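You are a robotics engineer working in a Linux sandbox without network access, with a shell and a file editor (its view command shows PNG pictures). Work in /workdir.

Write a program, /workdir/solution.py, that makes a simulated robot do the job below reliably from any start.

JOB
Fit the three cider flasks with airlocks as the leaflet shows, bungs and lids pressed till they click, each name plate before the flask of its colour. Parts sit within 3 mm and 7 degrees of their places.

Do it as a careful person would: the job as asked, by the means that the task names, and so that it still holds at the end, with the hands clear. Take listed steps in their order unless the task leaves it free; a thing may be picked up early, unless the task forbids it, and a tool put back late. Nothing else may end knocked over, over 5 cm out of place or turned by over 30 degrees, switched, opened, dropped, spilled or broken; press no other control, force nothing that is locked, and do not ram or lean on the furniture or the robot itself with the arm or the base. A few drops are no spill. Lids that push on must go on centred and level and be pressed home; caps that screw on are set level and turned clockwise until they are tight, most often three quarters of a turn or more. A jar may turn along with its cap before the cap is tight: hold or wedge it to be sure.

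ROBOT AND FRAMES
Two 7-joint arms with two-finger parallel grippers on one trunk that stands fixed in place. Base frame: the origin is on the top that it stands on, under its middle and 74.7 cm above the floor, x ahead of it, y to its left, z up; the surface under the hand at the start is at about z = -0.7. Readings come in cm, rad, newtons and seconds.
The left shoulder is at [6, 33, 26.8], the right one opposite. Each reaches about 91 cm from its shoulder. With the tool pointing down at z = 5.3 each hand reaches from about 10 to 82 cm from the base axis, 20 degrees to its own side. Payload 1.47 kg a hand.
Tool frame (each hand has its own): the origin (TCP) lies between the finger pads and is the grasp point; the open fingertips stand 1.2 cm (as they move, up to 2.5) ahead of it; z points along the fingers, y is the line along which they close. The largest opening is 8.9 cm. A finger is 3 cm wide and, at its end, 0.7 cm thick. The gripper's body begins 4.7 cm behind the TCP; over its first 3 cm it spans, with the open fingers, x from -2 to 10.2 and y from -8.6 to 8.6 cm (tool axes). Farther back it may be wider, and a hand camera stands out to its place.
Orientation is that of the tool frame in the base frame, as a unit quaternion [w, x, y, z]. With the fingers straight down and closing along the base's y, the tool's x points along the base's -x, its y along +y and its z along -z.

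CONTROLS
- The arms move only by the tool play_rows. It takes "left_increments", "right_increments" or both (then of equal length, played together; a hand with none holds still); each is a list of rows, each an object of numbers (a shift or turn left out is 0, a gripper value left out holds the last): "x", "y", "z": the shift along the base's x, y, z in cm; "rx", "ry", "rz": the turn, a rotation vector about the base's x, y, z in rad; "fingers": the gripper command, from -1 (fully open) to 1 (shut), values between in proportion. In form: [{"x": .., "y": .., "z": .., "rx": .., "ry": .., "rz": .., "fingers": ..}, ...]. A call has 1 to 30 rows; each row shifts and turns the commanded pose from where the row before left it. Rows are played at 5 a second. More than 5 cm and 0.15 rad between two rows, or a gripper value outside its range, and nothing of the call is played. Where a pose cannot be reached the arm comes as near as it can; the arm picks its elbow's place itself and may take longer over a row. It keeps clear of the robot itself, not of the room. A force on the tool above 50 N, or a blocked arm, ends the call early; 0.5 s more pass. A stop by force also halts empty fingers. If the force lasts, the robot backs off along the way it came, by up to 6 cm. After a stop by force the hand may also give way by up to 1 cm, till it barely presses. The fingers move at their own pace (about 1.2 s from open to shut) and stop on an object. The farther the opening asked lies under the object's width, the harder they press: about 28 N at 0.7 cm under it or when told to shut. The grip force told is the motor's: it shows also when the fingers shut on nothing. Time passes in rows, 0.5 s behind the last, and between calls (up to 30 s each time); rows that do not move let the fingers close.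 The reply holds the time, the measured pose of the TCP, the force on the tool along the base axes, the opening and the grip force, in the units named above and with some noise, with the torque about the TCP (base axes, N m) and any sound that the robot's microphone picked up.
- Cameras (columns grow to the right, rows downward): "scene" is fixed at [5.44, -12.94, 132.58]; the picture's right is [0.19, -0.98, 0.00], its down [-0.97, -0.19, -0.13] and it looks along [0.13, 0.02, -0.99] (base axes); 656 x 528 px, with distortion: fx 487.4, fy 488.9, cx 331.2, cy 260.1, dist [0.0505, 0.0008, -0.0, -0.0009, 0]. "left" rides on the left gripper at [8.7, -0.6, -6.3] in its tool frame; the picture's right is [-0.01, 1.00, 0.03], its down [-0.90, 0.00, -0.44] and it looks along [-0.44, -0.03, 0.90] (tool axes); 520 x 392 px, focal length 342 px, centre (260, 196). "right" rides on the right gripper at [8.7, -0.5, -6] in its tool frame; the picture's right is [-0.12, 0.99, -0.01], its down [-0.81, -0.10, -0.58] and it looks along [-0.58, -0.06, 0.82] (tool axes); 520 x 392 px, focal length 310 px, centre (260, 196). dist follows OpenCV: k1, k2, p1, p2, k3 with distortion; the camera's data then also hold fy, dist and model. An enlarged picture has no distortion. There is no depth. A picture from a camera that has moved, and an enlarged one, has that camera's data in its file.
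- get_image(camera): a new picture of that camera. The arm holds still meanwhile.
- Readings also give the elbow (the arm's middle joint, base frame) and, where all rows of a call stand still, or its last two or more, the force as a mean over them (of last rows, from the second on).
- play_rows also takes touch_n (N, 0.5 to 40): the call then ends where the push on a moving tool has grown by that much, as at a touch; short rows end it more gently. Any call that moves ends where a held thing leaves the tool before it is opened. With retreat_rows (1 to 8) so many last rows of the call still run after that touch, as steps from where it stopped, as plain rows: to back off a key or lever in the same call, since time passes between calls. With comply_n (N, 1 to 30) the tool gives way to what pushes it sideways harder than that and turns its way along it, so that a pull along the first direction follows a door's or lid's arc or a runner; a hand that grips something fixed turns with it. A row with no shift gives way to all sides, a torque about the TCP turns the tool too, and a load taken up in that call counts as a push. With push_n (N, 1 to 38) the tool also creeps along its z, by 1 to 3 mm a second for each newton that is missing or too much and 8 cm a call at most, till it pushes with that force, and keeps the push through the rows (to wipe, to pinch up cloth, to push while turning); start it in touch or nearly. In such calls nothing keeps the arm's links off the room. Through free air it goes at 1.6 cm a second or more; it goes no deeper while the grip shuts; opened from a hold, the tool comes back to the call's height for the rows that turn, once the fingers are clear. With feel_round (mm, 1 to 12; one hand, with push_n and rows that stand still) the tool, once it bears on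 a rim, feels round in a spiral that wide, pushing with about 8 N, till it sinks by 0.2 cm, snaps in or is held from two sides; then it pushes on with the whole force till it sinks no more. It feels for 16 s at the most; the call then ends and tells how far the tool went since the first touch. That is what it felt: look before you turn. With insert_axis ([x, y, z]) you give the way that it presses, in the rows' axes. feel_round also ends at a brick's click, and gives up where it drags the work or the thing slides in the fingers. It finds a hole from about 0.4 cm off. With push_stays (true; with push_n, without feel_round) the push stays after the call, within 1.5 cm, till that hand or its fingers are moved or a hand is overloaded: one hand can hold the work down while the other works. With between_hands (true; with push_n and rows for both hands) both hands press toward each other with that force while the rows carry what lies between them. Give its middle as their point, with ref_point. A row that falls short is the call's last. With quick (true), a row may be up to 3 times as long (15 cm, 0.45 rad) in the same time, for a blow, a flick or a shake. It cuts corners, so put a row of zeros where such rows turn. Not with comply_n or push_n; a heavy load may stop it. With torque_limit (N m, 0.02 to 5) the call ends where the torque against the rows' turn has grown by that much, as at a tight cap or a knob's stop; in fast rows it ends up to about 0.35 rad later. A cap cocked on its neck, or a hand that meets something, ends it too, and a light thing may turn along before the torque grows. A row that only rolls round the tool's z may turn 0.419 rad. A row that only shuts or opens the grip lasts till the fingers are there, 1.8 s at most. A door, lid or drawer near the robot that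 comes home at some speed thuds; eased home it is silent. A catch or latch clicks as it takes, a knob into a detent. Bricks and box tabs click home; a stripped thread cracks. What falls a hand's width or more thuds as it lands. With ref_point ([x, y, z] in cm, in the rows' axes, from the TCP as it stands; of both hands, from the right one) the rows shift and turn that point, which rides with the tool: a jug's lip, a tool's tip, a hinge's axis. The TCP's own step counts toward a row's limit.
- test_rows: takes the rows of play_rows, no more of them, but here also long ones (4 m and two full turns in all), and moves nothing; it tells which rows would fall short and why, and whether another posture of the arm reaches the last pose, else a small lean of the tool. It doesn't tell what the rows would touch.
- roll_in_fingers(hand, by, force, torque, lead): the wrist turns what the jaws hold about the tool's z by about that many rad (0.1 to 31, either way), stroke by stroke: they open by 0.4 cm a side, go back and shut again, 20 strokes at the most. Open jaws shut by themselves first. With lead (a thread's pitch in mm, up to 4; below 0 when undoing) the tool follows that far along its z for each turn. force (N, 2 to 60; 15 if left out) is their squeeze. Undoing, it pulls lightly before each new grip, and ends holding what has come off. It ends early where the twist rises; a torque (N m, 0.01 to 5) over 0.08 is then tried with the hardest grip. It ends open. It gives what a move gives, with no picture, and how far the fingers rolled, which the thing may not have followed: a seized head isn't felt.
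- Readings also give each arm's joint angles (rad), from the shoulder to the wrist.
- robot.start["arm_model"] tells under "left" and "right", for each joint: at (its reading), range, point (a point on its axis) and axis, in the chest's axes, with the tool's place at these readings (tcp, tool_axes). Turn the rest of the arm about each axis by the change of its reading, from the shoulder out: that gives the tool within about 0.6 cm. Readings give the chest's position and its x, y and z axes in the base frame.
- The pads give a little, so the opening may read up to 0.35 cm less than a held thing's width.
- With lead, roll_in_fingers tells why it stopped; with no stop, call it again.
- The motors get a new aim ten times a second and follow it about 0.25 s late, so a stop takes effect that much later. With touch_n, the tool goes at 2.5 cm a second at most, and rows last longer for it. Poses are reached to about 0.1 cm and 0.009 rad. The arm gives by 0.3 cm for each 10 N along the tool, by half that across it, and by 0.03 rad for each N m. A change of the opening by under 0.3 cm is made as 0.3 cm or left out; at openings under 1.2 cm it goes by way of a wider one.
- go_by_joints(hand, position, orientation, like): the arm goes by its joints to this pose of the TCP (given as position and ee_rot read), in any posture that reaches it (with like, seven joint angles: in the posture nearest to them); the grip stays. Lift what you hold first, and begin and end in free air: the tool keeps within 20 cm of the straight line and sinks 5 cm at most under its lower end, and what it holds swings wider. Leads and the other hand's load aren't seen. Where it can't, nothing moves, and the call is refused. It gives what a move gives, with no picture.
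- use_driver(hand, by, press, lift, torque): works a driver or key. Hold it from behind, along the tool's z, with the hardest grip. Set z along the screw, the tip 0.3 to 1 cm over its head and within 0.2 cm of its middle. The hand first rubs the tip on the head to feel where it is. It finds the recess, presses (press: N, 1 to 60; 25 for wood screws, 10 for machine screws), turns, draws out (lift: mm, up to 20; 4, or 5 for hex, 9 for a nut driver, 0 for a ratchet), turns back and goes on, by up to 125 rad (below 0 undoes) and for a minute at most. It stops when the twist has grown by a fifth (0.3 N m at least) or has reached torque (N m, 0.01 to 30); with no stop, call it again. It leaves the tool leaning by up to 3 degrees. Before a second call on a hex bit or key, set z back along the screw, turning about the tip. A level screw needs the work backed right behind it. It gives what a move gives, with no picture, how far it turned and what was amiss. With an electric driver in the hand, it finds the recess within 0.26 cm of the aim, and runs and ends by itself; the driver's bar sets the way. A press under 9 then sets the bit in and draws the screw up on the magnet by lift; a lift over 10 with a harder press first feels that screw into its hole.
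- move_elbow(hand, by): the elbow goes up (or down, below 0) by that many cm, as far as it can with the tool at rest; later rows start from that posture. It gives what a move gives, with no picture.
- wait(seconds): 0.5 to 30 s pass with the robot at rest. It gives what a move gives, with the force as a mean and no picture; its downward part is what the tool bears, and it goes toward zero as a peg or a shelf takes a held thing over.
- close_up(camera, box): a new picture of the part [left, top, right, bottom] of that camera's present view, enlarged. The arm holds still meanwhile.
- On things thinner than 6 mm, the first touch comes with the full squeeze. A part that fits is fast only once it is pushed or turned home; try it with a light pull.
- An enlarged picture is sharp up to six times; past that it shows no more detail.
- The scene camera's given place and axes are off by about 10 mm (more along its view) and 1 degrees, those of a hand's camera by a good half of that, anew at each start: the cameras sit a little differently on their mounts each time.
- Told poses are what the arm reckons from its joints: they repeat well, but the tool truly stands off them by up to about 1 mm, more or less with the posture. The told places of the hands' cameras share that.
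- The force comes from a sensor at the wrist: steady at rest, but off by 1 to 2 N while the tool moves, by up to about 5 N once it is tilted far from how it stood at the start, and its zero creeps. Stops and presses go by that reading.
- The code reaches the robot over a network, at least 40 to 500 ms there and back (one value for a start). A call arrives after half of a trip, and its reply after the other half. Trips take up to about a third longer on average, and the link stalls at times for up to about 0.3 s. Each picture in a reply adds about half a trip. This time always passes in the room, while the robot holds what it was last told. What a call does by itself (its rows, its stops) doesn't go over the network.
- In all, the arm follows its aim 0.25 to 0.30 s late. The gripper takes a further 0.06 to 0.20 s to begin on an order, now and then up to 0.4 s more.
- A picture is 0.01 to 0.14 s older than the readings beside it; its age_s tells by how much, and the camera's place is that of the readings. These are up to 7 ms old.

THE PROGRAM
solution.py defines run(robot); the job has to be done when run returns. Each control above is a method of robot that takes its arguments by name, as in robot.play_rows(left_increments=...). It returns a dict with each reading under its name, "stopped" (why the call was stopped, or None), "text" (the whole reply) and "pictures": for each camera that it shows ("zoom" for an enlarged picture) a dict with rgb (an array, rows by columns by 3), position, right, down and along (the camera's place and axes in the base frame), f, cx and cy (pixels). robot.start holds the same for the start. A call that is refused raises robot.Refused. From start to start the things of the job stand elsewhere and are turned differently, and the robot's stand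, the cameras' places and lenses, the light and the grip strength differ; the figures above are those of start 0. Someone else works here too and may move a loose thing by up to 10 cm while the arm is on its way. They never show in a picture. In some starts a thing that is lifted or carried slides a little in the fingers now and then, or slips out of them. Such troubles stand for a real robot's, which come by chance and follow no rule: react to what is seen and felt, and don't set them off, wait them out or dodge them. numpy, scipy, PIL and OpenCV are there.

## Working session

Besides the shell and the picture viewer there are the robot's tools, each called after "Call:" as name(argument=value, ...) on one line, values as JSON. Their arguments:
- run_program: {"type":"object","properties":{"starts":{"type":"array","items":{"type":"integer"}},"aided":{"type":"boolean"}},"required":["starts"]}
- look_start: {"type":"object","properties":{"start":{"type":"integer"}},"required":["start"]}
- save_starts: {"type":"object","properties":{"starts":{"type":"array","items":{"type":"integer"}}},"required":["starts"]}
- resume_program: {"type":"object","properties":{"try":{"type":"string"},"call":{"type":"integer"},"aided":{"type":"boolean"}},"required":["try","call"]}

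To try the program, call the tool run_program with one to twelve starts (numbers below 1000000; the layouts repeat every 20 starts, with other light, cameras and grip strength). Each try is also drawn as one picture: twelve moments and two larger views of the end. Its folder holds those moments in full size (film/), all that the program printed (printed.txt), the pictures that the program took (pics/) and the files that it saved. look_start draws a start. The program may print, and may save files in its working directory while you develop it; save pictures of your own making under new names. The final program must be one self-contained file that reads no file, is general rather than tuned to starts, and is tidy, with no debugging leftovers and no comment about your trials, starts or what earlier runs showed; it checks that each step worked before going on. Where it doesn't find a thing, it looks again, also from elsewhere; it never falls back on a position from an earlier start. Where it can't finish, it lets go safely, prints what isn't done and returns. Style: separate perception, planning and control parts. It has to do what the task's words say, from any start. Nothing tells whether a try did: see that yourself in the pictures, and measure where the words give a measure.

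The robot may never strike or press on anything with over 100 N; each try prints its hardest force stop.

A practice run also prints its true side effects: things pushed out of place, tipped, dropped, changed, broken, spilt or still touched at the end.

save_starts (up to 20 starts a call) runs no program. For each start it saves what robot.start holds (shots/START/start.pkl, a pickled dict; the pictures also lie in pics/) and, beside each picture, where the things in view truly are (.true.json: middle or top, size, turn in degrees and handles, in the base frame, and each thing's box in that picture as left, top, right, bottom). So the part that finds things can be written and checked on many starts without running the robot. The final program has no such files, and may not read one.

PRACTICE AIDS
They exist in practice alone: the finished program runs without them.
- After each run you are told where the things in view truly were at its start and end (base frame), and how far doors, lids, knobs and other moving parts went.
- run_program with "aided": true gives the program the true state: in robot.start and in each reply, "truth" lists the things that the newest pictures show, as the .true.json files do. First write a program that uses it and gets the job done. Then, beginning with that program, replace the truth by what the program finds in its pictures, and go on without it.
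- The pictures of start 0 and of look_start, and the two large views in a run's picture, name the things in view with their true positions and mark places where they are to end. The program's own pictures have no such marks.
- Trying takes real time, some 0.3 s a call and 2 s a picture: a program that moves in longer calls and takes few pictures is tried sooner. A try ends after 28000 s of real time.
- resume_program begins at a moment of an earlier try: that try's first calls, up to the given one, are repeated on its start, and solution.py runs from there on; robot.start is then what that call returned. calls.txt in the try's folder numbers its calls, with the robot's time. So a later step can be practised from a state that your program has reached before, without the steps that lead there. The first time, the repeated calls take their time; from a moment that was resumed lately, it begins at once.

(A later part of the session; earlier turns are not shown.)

```bash
cd /workdir; cat src/00_head.py src/10_models.py
```

```text
"""Fits three cider flasks with their name plates and airlocks.

The file has five parts: geometry, models of the things and of the robot, perception,
planning and control. Lengths are in cm, angles in rad, forces in N, and poses are
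4 x 4 matrices in the base frame unless said otherwise.
"""
import itertools
from contextlib import suppress
from dataclasses import dataclass, field, replace
from functools import cache, cached_property

import cv2
import numpy as np
from scipy.spatial.transform import Rotation

# ======================================================================================
# Geometry
# ======================================================================================

X, Y, Z = np.eye(3)
inverse = np.linalg.inv


def length(vectors):
    return np.sqrt(np.einsum("...i,...i", vectors, vectors))


def unit(vectors):
    return vectors / np.maximum(length(vectors), 1e-9)[..., None]


def wrapped(angles):
    return (angles + np.pi) % (2 * np.pi) - np.pi


def full_circle(count):
    return np.arange(count) * 2 * np.pi / count


def level_direction(angles):
    return np.stack([np.cos(angles), np.sin(angles), np.zeros_like(angles)], axis=-1)


def shifted(offset):
    """The translation by an offset, or by each of many."""
    offset = np.asarray(offset, float)
    pose = np.tile(np.eye(4), offset.shape[:-1] + (1, 1))
    pose[..., :3, 3] = offset
    return pose


def turned(axis, angle=1.0):
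    """The rotation about an axis by an angle, or by each of many."""
    vector = np.asarray(axis, float) * np.asarray(angle, float)[..., None]
    pose = np.tile(np.eye(4), vector.shape[:-1] + (1, 1))
    if vector.size:
        matrices = Rotation.from_rotvec(vector.reshape(-1, 3)).as_matrix()
        pose[..., :3, :3] = matrices.reshape(vector.shape + (3,))
    return pose


def from_axes(axes, position):
    """The pose whose x, y and z axes are given."""
    return shifted(position) @ turned(Rotation.from_matrix(np.transpose(axes)).as_rotvec())


def carried(pose, points):
    """Points given in the frame of a pose, or of each of many, seen from outside it."""
    points = np.asarray(points, float)
    offset = pose[..., :3, 3] if points.ndim == 1 else pose[..., None, :3, 3]
    return points @ np.swapaxes(pose[..., :3, :3], -1, -2) + offset


def difference(start, goal):
    """The shift and the rotation vector that lead from one pose to another."""
    turn = Rotation.from_matrix(goal[:3, :3] @ start[:3, :3].T).as_rotvec()
    return goal[:3, 3] - start[:3, 3], turn


def nudged(pose, shift, turn):
    """A pose shifted, and turned about its own origin."""
    origin = pose[:3, 3]
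    return shifted(origin + shift) @ turned(turn) @ shifted(-origin) @ pose


def straight_line(start, goal, stride, swing=0.1):
    """Evenly spaced poses from just after start up to goal."""
    shift, turn = difference(start, goal)
    count = int(np.ceil(max(length(shift) / stride, length(turn) / swing, 1e-6)))
    shares = np.arange(1, count + 1)[:, None] / count
    return list(nudged(start, shares * shift, shares * turn))


# ======================================================================================
# Models: the things of the job, at their nominal size
# ======================================================================================


def line(start, end, spacing=1.0):
    """Samples of a straight edge, each a point and a tangent."""
    start, end = np.asarray(start, float), np.asarray(end, float)
    count = int(np.clip(round(length(end - start) / spacing), 1, 24))
    points = start + (np.arange(count)[:, None] + 0.5) / count * (end - start)
    return np.hstack([points, np.tile(unit(end - start), (count, 1))])


def circle(diameter, z, x=0.0, y=0.0, spacing=0.4):
    angles = full_circle(int(np.clip(round(np.pi * diameter / spacing), 8, 36)))
    points = level_direction(angles) * diameter / 2 + (x, y, z)
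    return np.hstack([points, level_direction(angles + np.pi / 2)])


def rectangle(xs, ys, z, spacing=1.0):
    corners = [(xs[i], ys[j], z) for i, j in ((0, 0), (1, 0), (1, 1), (0, 1), (0, 0))]
    return np.vstack([line(a, b, spacing) for a, b in zip(corners, corners[1:])])


def carried_edges(pose, edges):
    return np.hstack([carried(pose, edges[:, :3]), edges[:, 3:] @ pose[:3, :3].T])


def covered_aside(body, eye, edges, gaps):
    """For each gap and edge, whether the eye sees the body at that distance on both sides of the edge."""
    rays = edges[:, :3] - eye
    aside = np.multiply.outer(np.outer(gaps, (-1, 1)), unit(np.cross(edges[:, 3:], rays)))
    probes = eye + 5 * (rays + aside).reshape(-1, 3)
    return body.hides(eye, probes, 0.0).reshape(len(gaps), 2, -1).all(axis=1)


@dataclass(eq=False)
class Solid:
    """A box, or a drum along its own z; its outline is sampled if it has a spacing."""

    frame: np.ndarray
    half: np.ndarray
    is_round: bool
    spacing: float

    @cached_property
    def inward(self):
        return inverse(self.frame)

    @cached_property
    def corners(self):
        if self.is_round:
            ring = level_direction(full_circle(16))
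            signs = np.vstack([ring - Z, ring + Z])
        else:
            signs = np.array(list(itertools.product((-1, 1), repeat=3)))
        return carried(self.frame, signs * self.half)

    @cached_property
    def creases(self):
        x, y, z = self.half
        if self.is_round:
            return [circle(2 * x, level, spacing=self.spacing) for level in (-z, z)]
        faces = [rectangle((-x, x), (-y, y), level, self.spacing) for level in (-z, z)]
        return faces + [line((a, b, -z), (a, b, z), self.spacing) for a in (-x, x) for b in (-y, y)]

    def outline(self, eye):
        """The creases, and for a drum the two flanks, that bound the solid as an eye sees it."""
        edges = list(self.creases)
        if self.is_round:
            x, y, _ = carried(self.inward, eye)
            radius, _, z = self.half
            aside = np.arccos(radius / max(np.hypot(x, y), radius))
            for foot in radius * level_direction(np.arctan2(y, x) + np.array([-aside, aside])):
                edges.append(line(foot - z * Z, foot + z * Z, self.spacing))
        edges = carried_edges(self.frame, np.vstack(edges))
        return edges[~covered_aside(self, eye, edges, [0.005])[0]]

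    def distance(self, points):
        local = carried(self.inward, points)
        beyond = np.abs(local) - self.half
        if self.is_round:
            beyond = beyond[:, 1:]
            beyond[:, 0] = length(local[:, :2]) - self.half[0]
        return length(np.maximum(beyond, 0)) + np.minimum(beyond.max(axis=1), 0)

    def hides(self, eye, points, grown):
        """Whether the solid, grown by a margin, lies between an eye and each point."""
        eye = carried(self.inward, eye)
        rays = carried(self.inward, points) - eye + 1e-9
        half = self.half + grown
        first, second = (-half - eye) / rays, (half - eye) / rays
        enter, leave = np.minimum(first, second), np.maximum(first, second)
        if self.is_round:
            square = length(rays[:, :2]) ** 2
            nearest = -(rays[:, :2] @ eye[:2]) / square
            chord = nearest ** 2 - (eye[:2] @ eye[:2] - half[0] ** 2) / square
            chord = np.sign(chord) * np.sqrt(np.abs(chord))
            enter[:, 0], leave[:, 0] = nearest - chord, nearest + chord
        return np.maximum(enter.max(axis=1), 0) < np.minimum(leave.min(axis=1), 1)


def box(xs, ys, zs, spacing=0.0, frame=np.eye(4)):
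    limits = np.array([xs, ys, zs], float)
    return Solid(frame @ shifted(limits.mean(axis=1)), np.ptp(limits, axis=1) / 2, False, spacing)


def drum(diameter, zs, x=0.0, y=0.0, spacing=0.0):
    half = np.array([diameter, diameter, zs[1] - zs[0]]) / 2
    return Solid(shifted((x, y, np.mean(zs))), half, True, spacing)


def around(middle, size):
    return middle - size / 2, middle + size / 2


@dataclass(eq=False)
class Shape:
    """A union of solids with marks, which are further edges on its surface."""

    name: str
    solids: list
    marks: list = field(default_factory=list)

    @cached_property
    def corners(self):
        return np.vstack([solid.corners for solid in self.solids])

    @cached_property
    def middle(self):
        return (self.corners.min(axis=0) + self.corners.max(axis=0)) / 2

    @cached_property
    def radius(self):
        return length(self.corners - self.middle).max()

    def hides(self, eye, points, grown):
        return np.any([solid.hides(eye, points, grown) for solid in self.solids], axis=0)

    def edges(self, eye, gap):
        """The outlines and marks that an eye sees, but for those that run less than a gap inside the silhouette."""
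        edges = np.vstack([solid.outline(eye) for solid in self.solids if solid.spacing] + self.marks)
        edges = edges[~self.hides(eye, edges[:, :3], -0.01)]
        inside, well_inside = covered_aside(self, eye, edges, [0.005, gap])
        return edges[~inside | well_inside]


@dataclass(eq=False)
class Thing:
    """A shape at a pose and a size."""

    shape: Shape
    pose: np.ndarray
    scale: float = 1.0

    @property
    def middle(self):
        return self.to_world(self.shape.middle)

    @property
    def radius(self):
        return self.shape.radius * self.scale

    @property
    def corners(self):
        return self.to_world(self.shape.corners)

    def to_world(self, points):
        return carried(self.pose, np.multiply(points, self.scale))

    def to_local(self, points):
        return (points - self.pose[:3, 3]) @ self.pose[:3, :3] / self.scale

    def distance(self, points):
        local = self.to_local(points)
        return self.scale * np.min([solid.distance(local) for solid in self.shape.solids], axis=0)

    def hides(self, eye, points, grown=0.0):
        return self.shape.hides(self.to_local(eye), self.to_local(points), grown)

    def edges(self, eye, gap=0.3):
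        edges = self.shape.edges(self.to_local(eye), gap)
        return self.to_world(edges[:, :3]), edges[:, 3:] @ self.pose[:3, :3].T


# The rack's origin is on the table under its middle; y points to its back.
FLASK_XS = (-12.5, 0.0, 12.5)
FLASK_Y = 2.85
FLASK_WIDTH = 10.2
SLOT_Y = -6.98
BOARD_TOP = 1.6
YOKE_TOP = 15.1
NECK_TOP = 17.7
LABEL_HEIGHT = 5.0

RACK = Shape(
    "rack",
    [box(around(0, 40.0), around(0, 17.5), (0, BOARD_TOP), 1.2),
     box(around(0, 40.0), around(FLASK_Y, 6.0), (14.25, YOKE_TOP), 1.0)]
    + [drum(1.3, (BOARD_TOP, 15.6), x, FLASK_Y) for x in (-19.0, 19.0)]
    + [drum(width, zs, x, FLASK_Y) for x in FLASK_XS for width, zs in (
        (FLASK_WIDTH, (BOARD_TOP, 10.0)), (9.2, (10.0, 11.5)), (7.2, (11.5, 13.0)), (4.3, (13.0, NECK_TOP)))]
    + [box(around(x, 2.3), around(y, 2.3), (0, 0.3)) for x in (-21.15, 21.15) for y in (-2.75, 4.15)],
    [rectangle(around(x, 4.9), around(SLOT_Y, 0.9), BOARD_TOP, 0.4) for x in FLASK_XS]
    + [circle(4.3, NECK_TOP, x, FLASK_Y, 1.0) for x in FLASK_XS])

BLOCK_SLOTS = (-7.8, 0.0, 7.8)
BLOCK_FLOOR = 0.6
BLOCK = Shape("slotted block", [box(around(0, 21.88), around(0, 5.2), (0, 1.62), 1.0)])
REST = Shape("airlock rest", [box(around(0, 18.87), around(0, 5.63), (0, 2.8), 1.0)],
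             [circle(1.2, 2.8, x) for x in (-6.6, 0.0, 6.6)])
LEAFLET = Shape("leaflet", [box(around(0, 43.0), (0, 0.2), (0, 31.1), 2.0, turned(X, -0.507)),
                            box(around(0, 40.0), (8.0, 19.7), (0, 13.0)),
                            box(around(0, 40.0), (14.0, 17.0), (0, 24.0))])

# The rack is screwed to a bench that stands against a wall; both have their origin under the rack's middle.
BENCH = Shape("bench", [box(around(0, 140.0), (-38.2, 49.8), (-0.1, 0), 3.0)])
WALL = Shape("wall", [box(around(0, 600), (48.8, 150), (-100, 200))])


@dataclass
class Grip:
    """A place where the fingers can hold a part."""

    width: float
    low: float  # how near to the part's foot the fingers reach
    cost: float = 0.0
    spin: float = 0.0  # from the part's y to the line along which they close
    aside: float = 0.0  # how far they stop short of its middle


@dataclass(eq=False, kw_only=True)
class Kind(Shape):
    """A kind of part. Its origin is in the middle of its foot."""

    tint: tuple  # redness, yellowness and brightness against the table, as logarithms of ratios
    tint_spread: tuple
    seat: tuple  # y and z of its place in the rack
    depth: float  # how far it goes into, or over, what takes it
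    grips: list
    squeeze: float  # how far the fingers are told to close beyond its width
    press: float  # the force with which it is pressed home
    tilts: tuple  # at which it can lie once it has fallen over, in degrees; it is laid down at the first
    is_round: bool = True
    clicks: bool = False
    let_go: float = 0.0  # how far above its place the fingers have to leave it

    @cached_property
    def height(self):
        """The height of its broad part."""
        return self.corners[length(self.corners[:, :2]) > 1, 2].max()


PLATES = [Kind(f"{colour} name plate", [box(around(0, 4.81), around(0, 0.83), (0, 4.6), 0.3)],
               tint=tint, tint_spread=(0.17, 0.2, 0.6), seat=(SLOT_Y, 0.5), depth=1.1,
               grips=[Grip(0.8, 2.4), Grip(0.8, 2.4, 0.15, aside=1.4), Grip(4.81, 2.9, 0.2, spin=np.pi / 2)],
               squeeze=1.2, press=8, tilts=(90,), is_round=False)
          for colour, tint in (("red", (0.9, 0.17, -0.3)), ("yellow", (0.18, 0.95, 0.0)),
                               ("green", (-0.38, 0.48, -0.3)))]
NAME_HEIGHT = 2.85  # a plate bears its name on both faces
BUNG = Kind("bung",
            [drum(4.1, (1.46, 3.03), spacing=0.35), drum(2.93, (0.55, 1.46), spacing=0.35),
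             drum(2.7, (0, 0.55), spacing=0.35)],
            [circle(1.42, 3.03), circle(1.42, 0.0), circle(4.1, 3.03, spacing=0.7)],
            tint=(0.73, 0.5, -0.2), tint_spread=(0.17, 0.2, 0.6),
            seat=(FLASK_Y, 16.2), depth=1.5, grips=[Grip(4.05, 1.85)],
            squeeze=1.5, press=40, tilts=(90, 65, 180), clicks=True)
CUP = Kind("cup",
           [drum(4.22, (2.78, 7.35), spacing=0.35), drum(0.92, (0, 2.78), spacing=0.35), drum(0.95, (7.35, 7.83))],
           [circle(3.71, 7.35), circle(0.67, 7.83)],
           tint=(0.01, 0.06, -0.3), tint_spread=(0.07, 0.09, 1.1),
           seat=(FLASK_Y, 16.6), depth=2.6, grips=[Grip(4.15, 4.3), Grip(4.15, 5.8, 0.6)],
           squeeze=0.8, press=12, tilts=(90, 164))
BELL = Kind("bell", [drum(2.47, (0, 3.42), spacing=0.25), drum(2.2, (3.42, 3.58), spacing=0.25)],
            [circle(1.9, 0.0), circle(2.2, 3.58, spacing=0.6)],
            tint=(-0.38, -0.43, -0.3), tint_spread=(0.17, 0.2, 0.6),
            seat=(FLASK_Y, 21.1), depth=3.3, grips=[Grip(2.47, 2.5), Grip(2.47, 3.15, 0.25)],
            squeeze=0.7, press=0, tilts=(90, 180), let_go=0.7)
LID = Kind("lid", [drum(4.82, (0, 1.25), spacing=0.4), drum(4.0, (1.25, 2.36), spacing=0.4)],
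           [circle(4.4, 0.0), circle(4.0, 2.36, spacing=0.7)],
           tint=(0.07, 0.08, -1.1), tint_spread=(0.09, 0.11, 0.4),
           seat=(FLASK_Y, 23.16), depth=0.8, grips=[Grip(4.3, 1.4), Grip(4.9, 0.3, 0.5)],
           squeeze=1.5, press=40, tilts=(107, 180), clicks=True)
AIRLOCK = [BUNG, CUP, BELL, LID]
KINDS = PLATES + AIRLOCK
FURNITURE = [LEAFLET, BLOCK, REST]
```

```bash
cd /workdir; cat src/40_control.py
```

```text
# ======================================================================================
# Control: the arms and their cameras
# ======================================================================================

TOUCH = 4.0  # the least force that is told from the sensor's noise


class Setback(Exception):
    """A step did not work out; what comes next depends on what is then seen."""


class Refusal(Setback):
    """The robot has not begun a move."""


class Driver:
    """Moves one arm at a time, and keeps the other one out of its way."""

    def __init__(self, robot, world):
        self.robot, self.world = robot, world
        self.arms = [Arm(side, robot.start) for side in ("left", "right")]
        self.clicks = 0

    def other(self, arm):
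        return self.arms[arm is self.arms[0]]

    def space(self, arm, opening, **details):
        return working_space(self.world, self.arms, arm, opening, **details)

    def call(self, control, **arguments):
        """Runs a control that moves, and takes in its readings."""
        try:
            reply = getattr(self.robot, control)(**arguments)
        except self.robot.Refused as refusal:
            raise Refusal(f"{control} was refused: {refusal}") from refusal
        self.clicks += any(sound in str(reply.get("heard")) for sound in ("snap", "click"))
        for arm in self.arms:
            arm.read(reply)
        for arm in self.arms:
            if arm.load and not arm.is_gripping:
                lost, arm.load = replace(arm.load, pose=arm.tool @ arm.load.pose), None
                self.world.lose(lost)
                raise Setback(f"the {lost.shape.name} has left the fingers")
        return reply

    def look(self, arm):
        picture = self.robot.get_image(camera=arm.side)["pictures"][arm.side]
        other = self.other(arm)
        return View(picture, arm, np.vstack([MAST, arm.link_spheres(arm.posture), other.spheres(other.posture)]))

    def play(self, arm, rows, **options):
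        for first in range(0, len(rows), 30):
            reply = self.call("play_rows", **{f"{arm.side}_increments": rows[first:first + 30]}, **options)
            if reply["stopped"]:
                break
        return reply

    def set_fingers(self, arm, opening):
        self.play(arm, [{"fingers": float(np.clip(1 - 2 * opening / FULL_OPENING, -1, 1))}] * 2)

    def move(self, arm, goal, stride=3.0, **options):
        """Takes the tool straight to a pose. Returns whether nothing stopped it."""
        poses = [arm.tool, *straight_line(arm.tool, goal, stride)]
        steps = [np.concatenate(difference(*pair)).tolist() for pair in itertools.pairwise(poses)]
        rows = [dict(zip(("x", "y", "z", "rx", "ry", "rz"), step)) for step in steps]
        return not self.play(arm, rows, **options)["stopped"]

    def reach(self, arm, goal, gently=False):
        """Takes the tool through free air to a pose, and notes the way back."""
        arm.way_back.append(arm.tool)
        for _ in range(3):
            unhindered = self.move(arm, goal, 0.5, touch_n=TOUCH) if gently else self.move(arm, goal)
            shift, turn = difference(arm.tool, goal)
            if length(shift) < 0.25 and length(turn) < 0.03:
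                return
            if not unhindered:
                break
        raise Setback(f"the {arm.side} hand is held up {length(shift):.1f} cm from its aim")

    def back_out(self, arm, keep=0):
        """Retraces the way by which the hand has come down, but for its first so many legs."""
        for goal in arm.way_back[keep:][::-1]:
            if not self.move(arm, goal):
                raise Setback(f"the {arm.side} hand is held up on its way back")
            arm.way_back.pop()

    def sink(self, arm, goal, force):
        """Goes down through a pose until a force is met. Returns how far above the pose the tool ends."""
        self.move(arm, shifted(-(0.5 + 0.07 * force) * Z) @ goal, 0.25, touch_n=force)
        return arm.tool[2, 3] - goal[2, 3]

    def swing(self, arm, posture):
        tool = arm.tool_at(posture)
        x, y, z, w = Rotation.from_matrix(tool[:3, :3]).as_quat().tolist()
        reply = self.call("go_by_joints", hand=arm.side, position=tool[:3, 3].tolist(),
                          orientation=[w, x, y, z], like=posture.tolist())
        if reply["stopped"]:
            raise Setback(reply["stopped"])

    def travel(self, arm, posture):
        """Takes an arm to a posture by its joints, at cruise level."""
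        self.back_out(arm)
        other = self.other(arm)
        space = Space(self.world, arm, other.spheres(other.posture), arm.opening, arm.load)
        for choice in range(3):
            for route in itertools.islice(space.routes(arm.posture, posture), choice, choice + 1):
                with suppress(Refusal):
                    for stop in route:
                        self.swing(arm, stop)
                    return
        arm.shunned.append(posture)
        raise Setback(f"the {arm.side} arm has no free way")

    def park(self, arm):
        if arm.way_back or np.abs(arm.posture - arm.parking).max() > 0.3:
            self.travel(arm, arm.parking)

    def bring(self, arm, posture):
        self.park(self.other(arm))
        self.travel(arm, posture)

    def enter(self, visit):
        self.bring(visit.arm, visit.entry_posture)
        self.reach(visit.arm, visit.look)


# ======================================================================================
# Control: looking round
# ======================================================================================

# Whence the rack is looked at: the bearing in its frame, the angle from the vertical, and the picture's top.
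RACK_SIGHTS = np.radians([(0, 35, 90), (90, 40, 90), (180, 35, 90), (-90, 15, 0)])
MOST_LOOKS = 16  # in one search


class Scout:
    """Takes the pictures from which the world is known."""

    def __init__(self, driver):
        self.driver, self.world, self.arms = driver, driver.world, driver.arms
        self.losses_searched = 0

    def look_at(self, target, direction, distance, upward=np.zeros(3), arms=None):
        """A list with a view of a target by the handiest arm; it is empty if no arm can take one."""
        for arm in arms or sorted(self.arms, key=lambda arm: abs(length((target - arm.shoulder)[:2]) - 35)):
            for posture in self.driver.space(arm, arm.opening).viewpoints(target, direction, distance, upward)[:9:8]:
                with suppress(Setback):
                    self.driver.bring(arm, posture)
                    return [self.driver.look(arm)]
        return []

    def locate_rack(self):
        """Looks out from high up until the rack is found. Returns the views."""
        headings, views = {arm: min(arm.heading, 25) for arm in self.arms}, []
        for turn, pitch in ((0, -12), (35, -12), (0, -30), (0, 10), (70, -12)):
            for arm in sorted(self.arms, key=lambda arm: -arm.tool[2, 3]):
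                with suppress(Setback):
                    self.driver.bring(arm, lookout(arm, headings[arm] + turn, pitch))
                    arm.parking = arm.parking if turn else arm.posture
                    views.append(self.driver.look(arm))
            self.world.rack = views and find_rack(views, self.arms, self.world.fixtures)
            if self.world.rack:
                return views
        raise Setback("the rack is not to be seen")

    def study_rack(self, views, swerve):
        """Adds views from all round the rack, and calibrates the cameras on it."""
        rack = self.world.rack
        for arm in sorted(self.arms, key=lambda arm: -length(arm.shoulder - rack.middle)):
            for bearing, slant, top in RACK_SIGHTS:
                direction = np.cos(slant) * Z + np.sin(slant) * level_direction(bearing + swerve)
                direction, upward = np.array([direction, level_direction(top)]) @ rack.pose[:3, :3].T
                views += self.look_at(rack.middle, direction, 46, upward, [arm])
        self.world.rack = calibrate(rack, views, self.world.screens())

    def feel_bench(self, views):
        """Finds the height of the bench by touch, and makes the cameras agree with it."""
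        driver, world, opening, height = self.driver, self.world, 2.0, 1.2
        for visit in itertools.islice(bench_visits(world, self.arms, opening, height), 3):
            with suppress(Setback):
                driver.set_fingers(visit.arm, opening)
                driver.enter(visit)
                driver.reach(visit.arm, visit.goal, gently=True)
                error = driver.sink(visit.arm, shifted(-height * Z) @ visit.goal, 1.5 * TOUCH)
                driver.back_out(visit.arm)
                if abs(error) < 0.7:
                    for thing in [world.rack, *world.loose]:
                        thing.pose = shifted(error * Z) @ thing.pose
                    world.rack = calibrate(world.rack, views, world.screens(), rise=0.0)
                    return

    def survey(self):
        """Finds the rack and all that lies about. Returns the kind of name plate for each flask."""
        world = self.world
        world.fixtures = [Thing(ARM_FOOT, shifted(arm.shoulder * (1, 1, 0))) for arm in self.arms]
        world.fixtures.append(Thing(MAST_FOOT, np.eye(4)))
        views = self.locate_rack()
        world.fixtures.append(Thing(WALL, world.rack.pose))
        for arm in self.arms:
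            arm.parking = parking(world, arm)
        for swerve in (0.0, 0.6, -0.6):
            self.study_rack(views, swerve)
            if plates := match_plates(views, world):
                self.search(list(views), FURNITURE)
                self.feel_bench(views)
                return plates
        raise Setback("the colours of the flasks can't be told apart")

    def search(self, views, furniture=()):
        """Looks over the bench until all parts, and any furniture asked for, are found or no place is left.

        It begins with two looks at each place where something has lately gone missing.
        """
        def looks_at(place, radius=6):
            return sum(length(place - spot) < radius for spot in tried)

        world, tried = self.world, []
        losses, self.losses_searched = world.losses[self.losses_searched:], len(world.losses)
        for count in range(MOST_LOOKS + 1):
            targets = [loss for loss in losses if looks_at(loss, 12) < 2]
            if not targets or count == MOST_LOOKS:
                doubtful = take_stock(world, views) if views else []
                world.admit([thing for thing in doubtful if thing.shape in KINDS and looks_at(thing.middle) > 2])
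                wants_parts = any(map(world.missing, KINDS))
                unsure = [thing.middle for thing in doubtful
                          if world.missing(thing.shape) and looks_at(thing.middle) <= 2 * (thing.shape in KINDS)]
                unseen = least_seen(views, world, 2.5 if wants_parts else 1.0, tried, losses)
                targets = unsure + unseen if count % 3 < 2 else unseen + unsure
                if count == MOST_LOOKS or not (targets and any(map(world.missing, [*KINDS, *furniture]))):
                    break
            tried.append(targets[0])
            away = unit((targets[0] - world.rack.middle) * (1, 1, 0))
            views += self.look_at(targets[0], Z + 0.2 * away + 0.3 * level_direction(2.4 * count), 46)
        world.admit(doubtful)


# ======================================================================================
# Control: moving the parts
# ======================================================================================

SEATING_PLAY = 0.35  # how far above its place a part may seem to stop and still be in it
SEEN_PLAY = 0.5  # and how far from it it may seem to the camera
CENTRE_PLAY = 0.22  # the same for a part that nothing centres
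HELD_PRESS = 28.0  # with more than this, a part slides in the fingers


class Fitter:
    """Carries out one transfer."""

    def __init__(self, driver, transfer):
        self.driver, self.world, self.transfer = driver, driver.world, transfer
        self.arm, self.kind, self.width = transfer.pick.arm, transfer.part.shape, transfer.grasp.width
        self.origin = transfer.pick

    def part_at(self, visit):
        """The part as it stands when the hand is at the goal of a visit."""
        return replace(self.transfer.part, pose=visit.goal @ inverse(self.transfer.grasp.pose))

    def has_room(self, visit, play):
        space = self.driver.space(self.arm, (self.width, self.width + play), ignore=[self.transfer.part])
        return space.hand_room(np.array([visit.above, visit.goal])).min() > -HAND_MARGIN

    def look_at_part(self, expected, play):
        """Returns the part's pose as it is seen now, provided that it is near the expected one."""
        part = self.transfer.part
        follow_up(self.world, self.driver.look(self.arm), part)
        seen = replace(part, pose=nearest_spin(part, expected))
        is_gone = part not in self.world.loose or length(seen.corners - expected.corners).max() > play
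        if is_gone or seen.pose[:3, 2] @ expected.pose[:3, 2] < 0.97:
            raise Setback(f"the {self.kind.name} does not lie as it was seen")
        return seen.pose

    def take(self):
        """Comes down on the part, with a last look just before the fingers pass it, and grips it."""
        driver, arm, part = self.driver, self.arm, self.transfer.part
        driver.back_out(arm)
        driver.set_fingers(arm, self.width + PICK_PLAY)
        driver.enter(self.origin)
        planned = self.part_at(self.origin)
        pose = self.look_at_part(planned, 1.2)
        self.origin = self.origin.moved(pose @ inverse(planned.pose))
        if not self.has_room(self.origin, PICK_PLAY):
            raise Setback(f"the fingers have no room beside the {self.kind.name}")
        poses = np.array(straight_line(self.origin.look, self.origin.above, 0.5))
        driver.reach(arm, poses[part.distance(carried(poses, fingertip(arm.opening) * Z)) > 0.8][-1], gently=True)
        self.look_at_part(self.part_at(self.origin), 0.6)
        driver.reach(arm, self.origin.above, gently=True)
        arm.way_back.pop()
        driver.reach(arm, self.origin.goal, gently=True)
        driver.set_fingers(arm, self.width - self.kind.squeeze)
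        if not (arm.is_gripping and -0.8 < arm.opening - self.width < 0.45):
            driver.set_fingers(arm, self.width + PICK_PLAY)
            self.world.lose(part)
            raise Setback(f"the fingers have not closed on the {self.kind.name}")
        self.world.loose.remove(part)
        in_hand = inverse(arm.tool) @ pose
        arm.load = replace(part, pose=shifted(-replace(part, pose=in_hand).middle * Y) @ in_hand)

    def line_up(self, planned, at_rack):
        """Brings the held part over its place, as the camera sees both. Returns the corrected visit."""
        driver, arm = self.driver, self.arm
        for _ in range(3):
            view = driver.look(arm)
            held = find_held(replace(arm.load, pose=view.tool @ arm.load.pose), view)
            arm.load = replace(held, pose=inverse(view.tool) @ held.pose)
            offset = rack_offset(view, self.world, [held]) if at_rack else np.eye(4)
            goal = offset @ self.part_at(planned).pose @ inverse(arm.load.pose)
            visit = planned.moved(goal @ inverse(planned.goal))
            visit.above = shifted(planned.above[:3, 3] - planned.goal[:3, 3]) @ goal
            if at_rack and not self.has_room(visit, PLACE_PLAY):
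                raise Setback(f"the {self.kind.name} sits too far askew in the fingers")
            shift, turn = difference(arm.tool, visit.above)
            driver.move(arm, visit.above, 1.0)
            if length(shift) < 0.4 and length(turn) < 0.05:
                break
        return visit

    def let_go(self):
        self.arm.load = None
        self.driver.set_fingers(self.arm, max(self.width, self.arm.opening) + PLACE_PLAY)

    def set_down(self, planned):
        """Rests the part on the bench, or in the place from which it was taken."""
        driver, arm = self.driver, self.arm
        driver.enter(planned)
        driver.reach(arm, planned.above, gently=True)
        visit = self.line_up(planned, at_rack=False)
        arm.way_back.append(arm.tool)
        for _ in range(3):
            if driver.sink(arm, visit.goal, TOUCH) < SEATING_PLAY:
                break
        self.let_go()
        self.world.loose.append(self.part_at(planned))

    def insert(self, goal):
        """Lowers the held part into its place, feeling for it if need be. Returns whether it is in."""
        driver, arm = self.driver, self.arm
        if self.kind.let_go:
            return driver.move(arm, goal, 0.4, touch_n=TOUCH) and driver.move(arm, goal)
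        for force in (TOUCH, 2 * TOUCH):
            height = driver.sink(arm, goal, force)
            if not SEATING_PLAY < height < self.kind.depth + SEATING_PLAY:
                return height < SEATING_PLAY
        driver.play(arm, [{}] * 10, push_n=min(self.kind.press + 2, HELD_PRESS), feel_round=5, insert_axis=[0, 0, -1])
        return arm.tool[2, 3] - goal[2, 3] < max(SEATING_PLAY, 0.4 * self.kind.depth)

    def press_home(self):
        """Presses on the part's closed top with the fingertips."""
        driver, arm, part = self.driver, self.arm, self.transfer.seat
        opening, tool = 1.5, arm.tool
        corner = -PAD_WIDTH / 2 * np.clip(tool[2, 0] / 0.2, -1, 1)
        tip = carried(tool, (corner, 0, fingertip(opening)))
        tip[2] = Thing(finger_shape(opening), tool).corners[:, 2].min()
        touching = shifted(part.to_world(self.kind.height * Z) - tip) @ tool
        driver.move(arm, shifted((touching[2, 3] + 1.2 - tool[2, 3]) * Z) @ tool, 1.0)
        arm.way_back[2:] = [arm.tool]
        driver.set_fingers(arm, opening)
        driver.move(arm, shifted(1.2 * Z) @ touching)
        arm.way_back.append(arm.tool)
        driver.sink(arm, touching, self.kind.press)

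    def check_seated(self):
        """Looks whether the part is in its seat; if not, it counts as loose or lost again."""
        seat = self.transfer.seat
        self.driver.back_out(self.arm, keep=1)
        found = find_seated(seat, self.driver.look(self.arm), self.world)
        if not found:
            self.world.lose(seat)
            raise Setback(f"the {self.kind.name} is not where it was left")
        if self.kind.clicks or length(found.middle - seat.middle) > (SEEN_PLAY if self.kind.press else CENTRE_PLAY):
            self.world.loose.append(found)
            raise Setback(f"the {self.kind.name} is not home")

    def seat(self):
        """Puts the part into its seat, and makes sure that it is home: by its click if it has one."""
        def has_clicked():
            return self.kind.clicks and driver.clicks > clicks

        driver, arm = self.driver, self.arm
        driver.enter(self.transfer.place)
        driver.reach(arm, self.transfer.place.above)
        clicks = driver.clicks
        for _ in range(3):
            driver.back_out(arm, keep=2)
            visit = self.line_up(self.transfer.place, at_rack=True)
            arm.way_back.append(arm.tool)
            if self.insert(visit.goal) or has_clicked():
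                break
        else:
            raise Setback(f"the {self.kind.name} does not go into its place")
        if self.kind.press and not has_clicked():
            driver.sink(arm, arm.tool, min(self.kind.press, HELD_PRESS))
        self.let_go()
        if self.kind.clicks and not has_clicked():
            self.press_home()
        if not has_clicked():
            self.check_seated()


# ======================================================================================
# Control: the job
# ======================================================================================

FLASK_ORDER = (1, 0, 2)  # the middle flask is the hardest to get at once the others are fitted
ATTEMPTS = 6


class Job:
    """Works through the leaflet's steps."""

    def __init__(self, robot):
        self.world = World()
        self.driver = Driver(robot, self.world)
        self.scout = Scout(self.driver)

    def attempt(self, kind, flask):
        """Makes one transfer towards filling a seat. Returns False if there is none to be made."""
        world, driver = self.world, self.driver
        if len(world.losses) > self.scout.losses_searched or not world.parts(kind):
            self.scout.search([])
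        transfer = next_transfer(world, driver.arms, world.seat(kind, flask))
        if not transfer:
            return False
        fitter = Fitter(driver, transfer)
        try:
            fitter.take()
            if transfer.seat:
                fitter.seat()
                world.fitted[kind, flask] = transfer.seat
                fitter.arm.shunned.clear()
            else:
                fitter.set_down(transfer.place)
            driver.back_out(fitter.arm)
        except Setback as setback:
            print(f"Setback: {setback}.")
            fitter.arm.shunned.append(fitter.arm.posture)
            self.recover(fitter)
        return True

    def recover(self, fitter):
        """Puts back what is still held, and lifts the hand clear."""
        for _ in range(3):
            with suppress(Setback):
                if fitter.arm.load:
                    fitter.set_down(fitter.origin)
                self.driver.back_out(fitter.arm)
                return
        raise Setback(f"the {fitter.arm.side} hand can't be got clear")

    def fill(self, kind, flask):
        for _ in range(ATTEMPTS):
            if (kind, flask) in self.world.fitted or not self.attempt(kind, flask):
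                break

    def work(self):
        """Goes round the flasks twice in each step, as a seat may be easier to fill once other parts are gone."""
        plates = self.scout.survey()
        for flask in 2 * FLASK_ORDER:
            self.fill(plates[flask], flask)
        for step, kind in enumerate(AIRLOCK):
            for flask in 2 * FLASK_ORDER:
                if step == 0 or (AIRLOCK[step - 1], flask) in self.world.fitted:
                    self.fill(kind, flask)

    def withdraw(self):
        for arm in self.driver.arms:
            with suppress(Setback):
                self.driver.park(arm)

    def report(self):
        undone = []
        for flask, where in enumerate(("left", "middle", "right")):
            for name, kinds in [("name plate", PLATES)] + [(kind.name, [kind]) for kind in AIRLOCK]:
                if not any((kind, flask) in self.world.fitted for kind in kinds):
                    undone.append(f"the {name} of the {where} flask")
        print("Not done: " + ", ".join(undone) + "." if undone else "All three flasks are fitted.")


def run(robot):
    job = Job(robot)
    try:
        job.work()
    except Setback as setback:
        print(f"Giving up: {setback}.")
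    job.withdraw()
    job.report()
```

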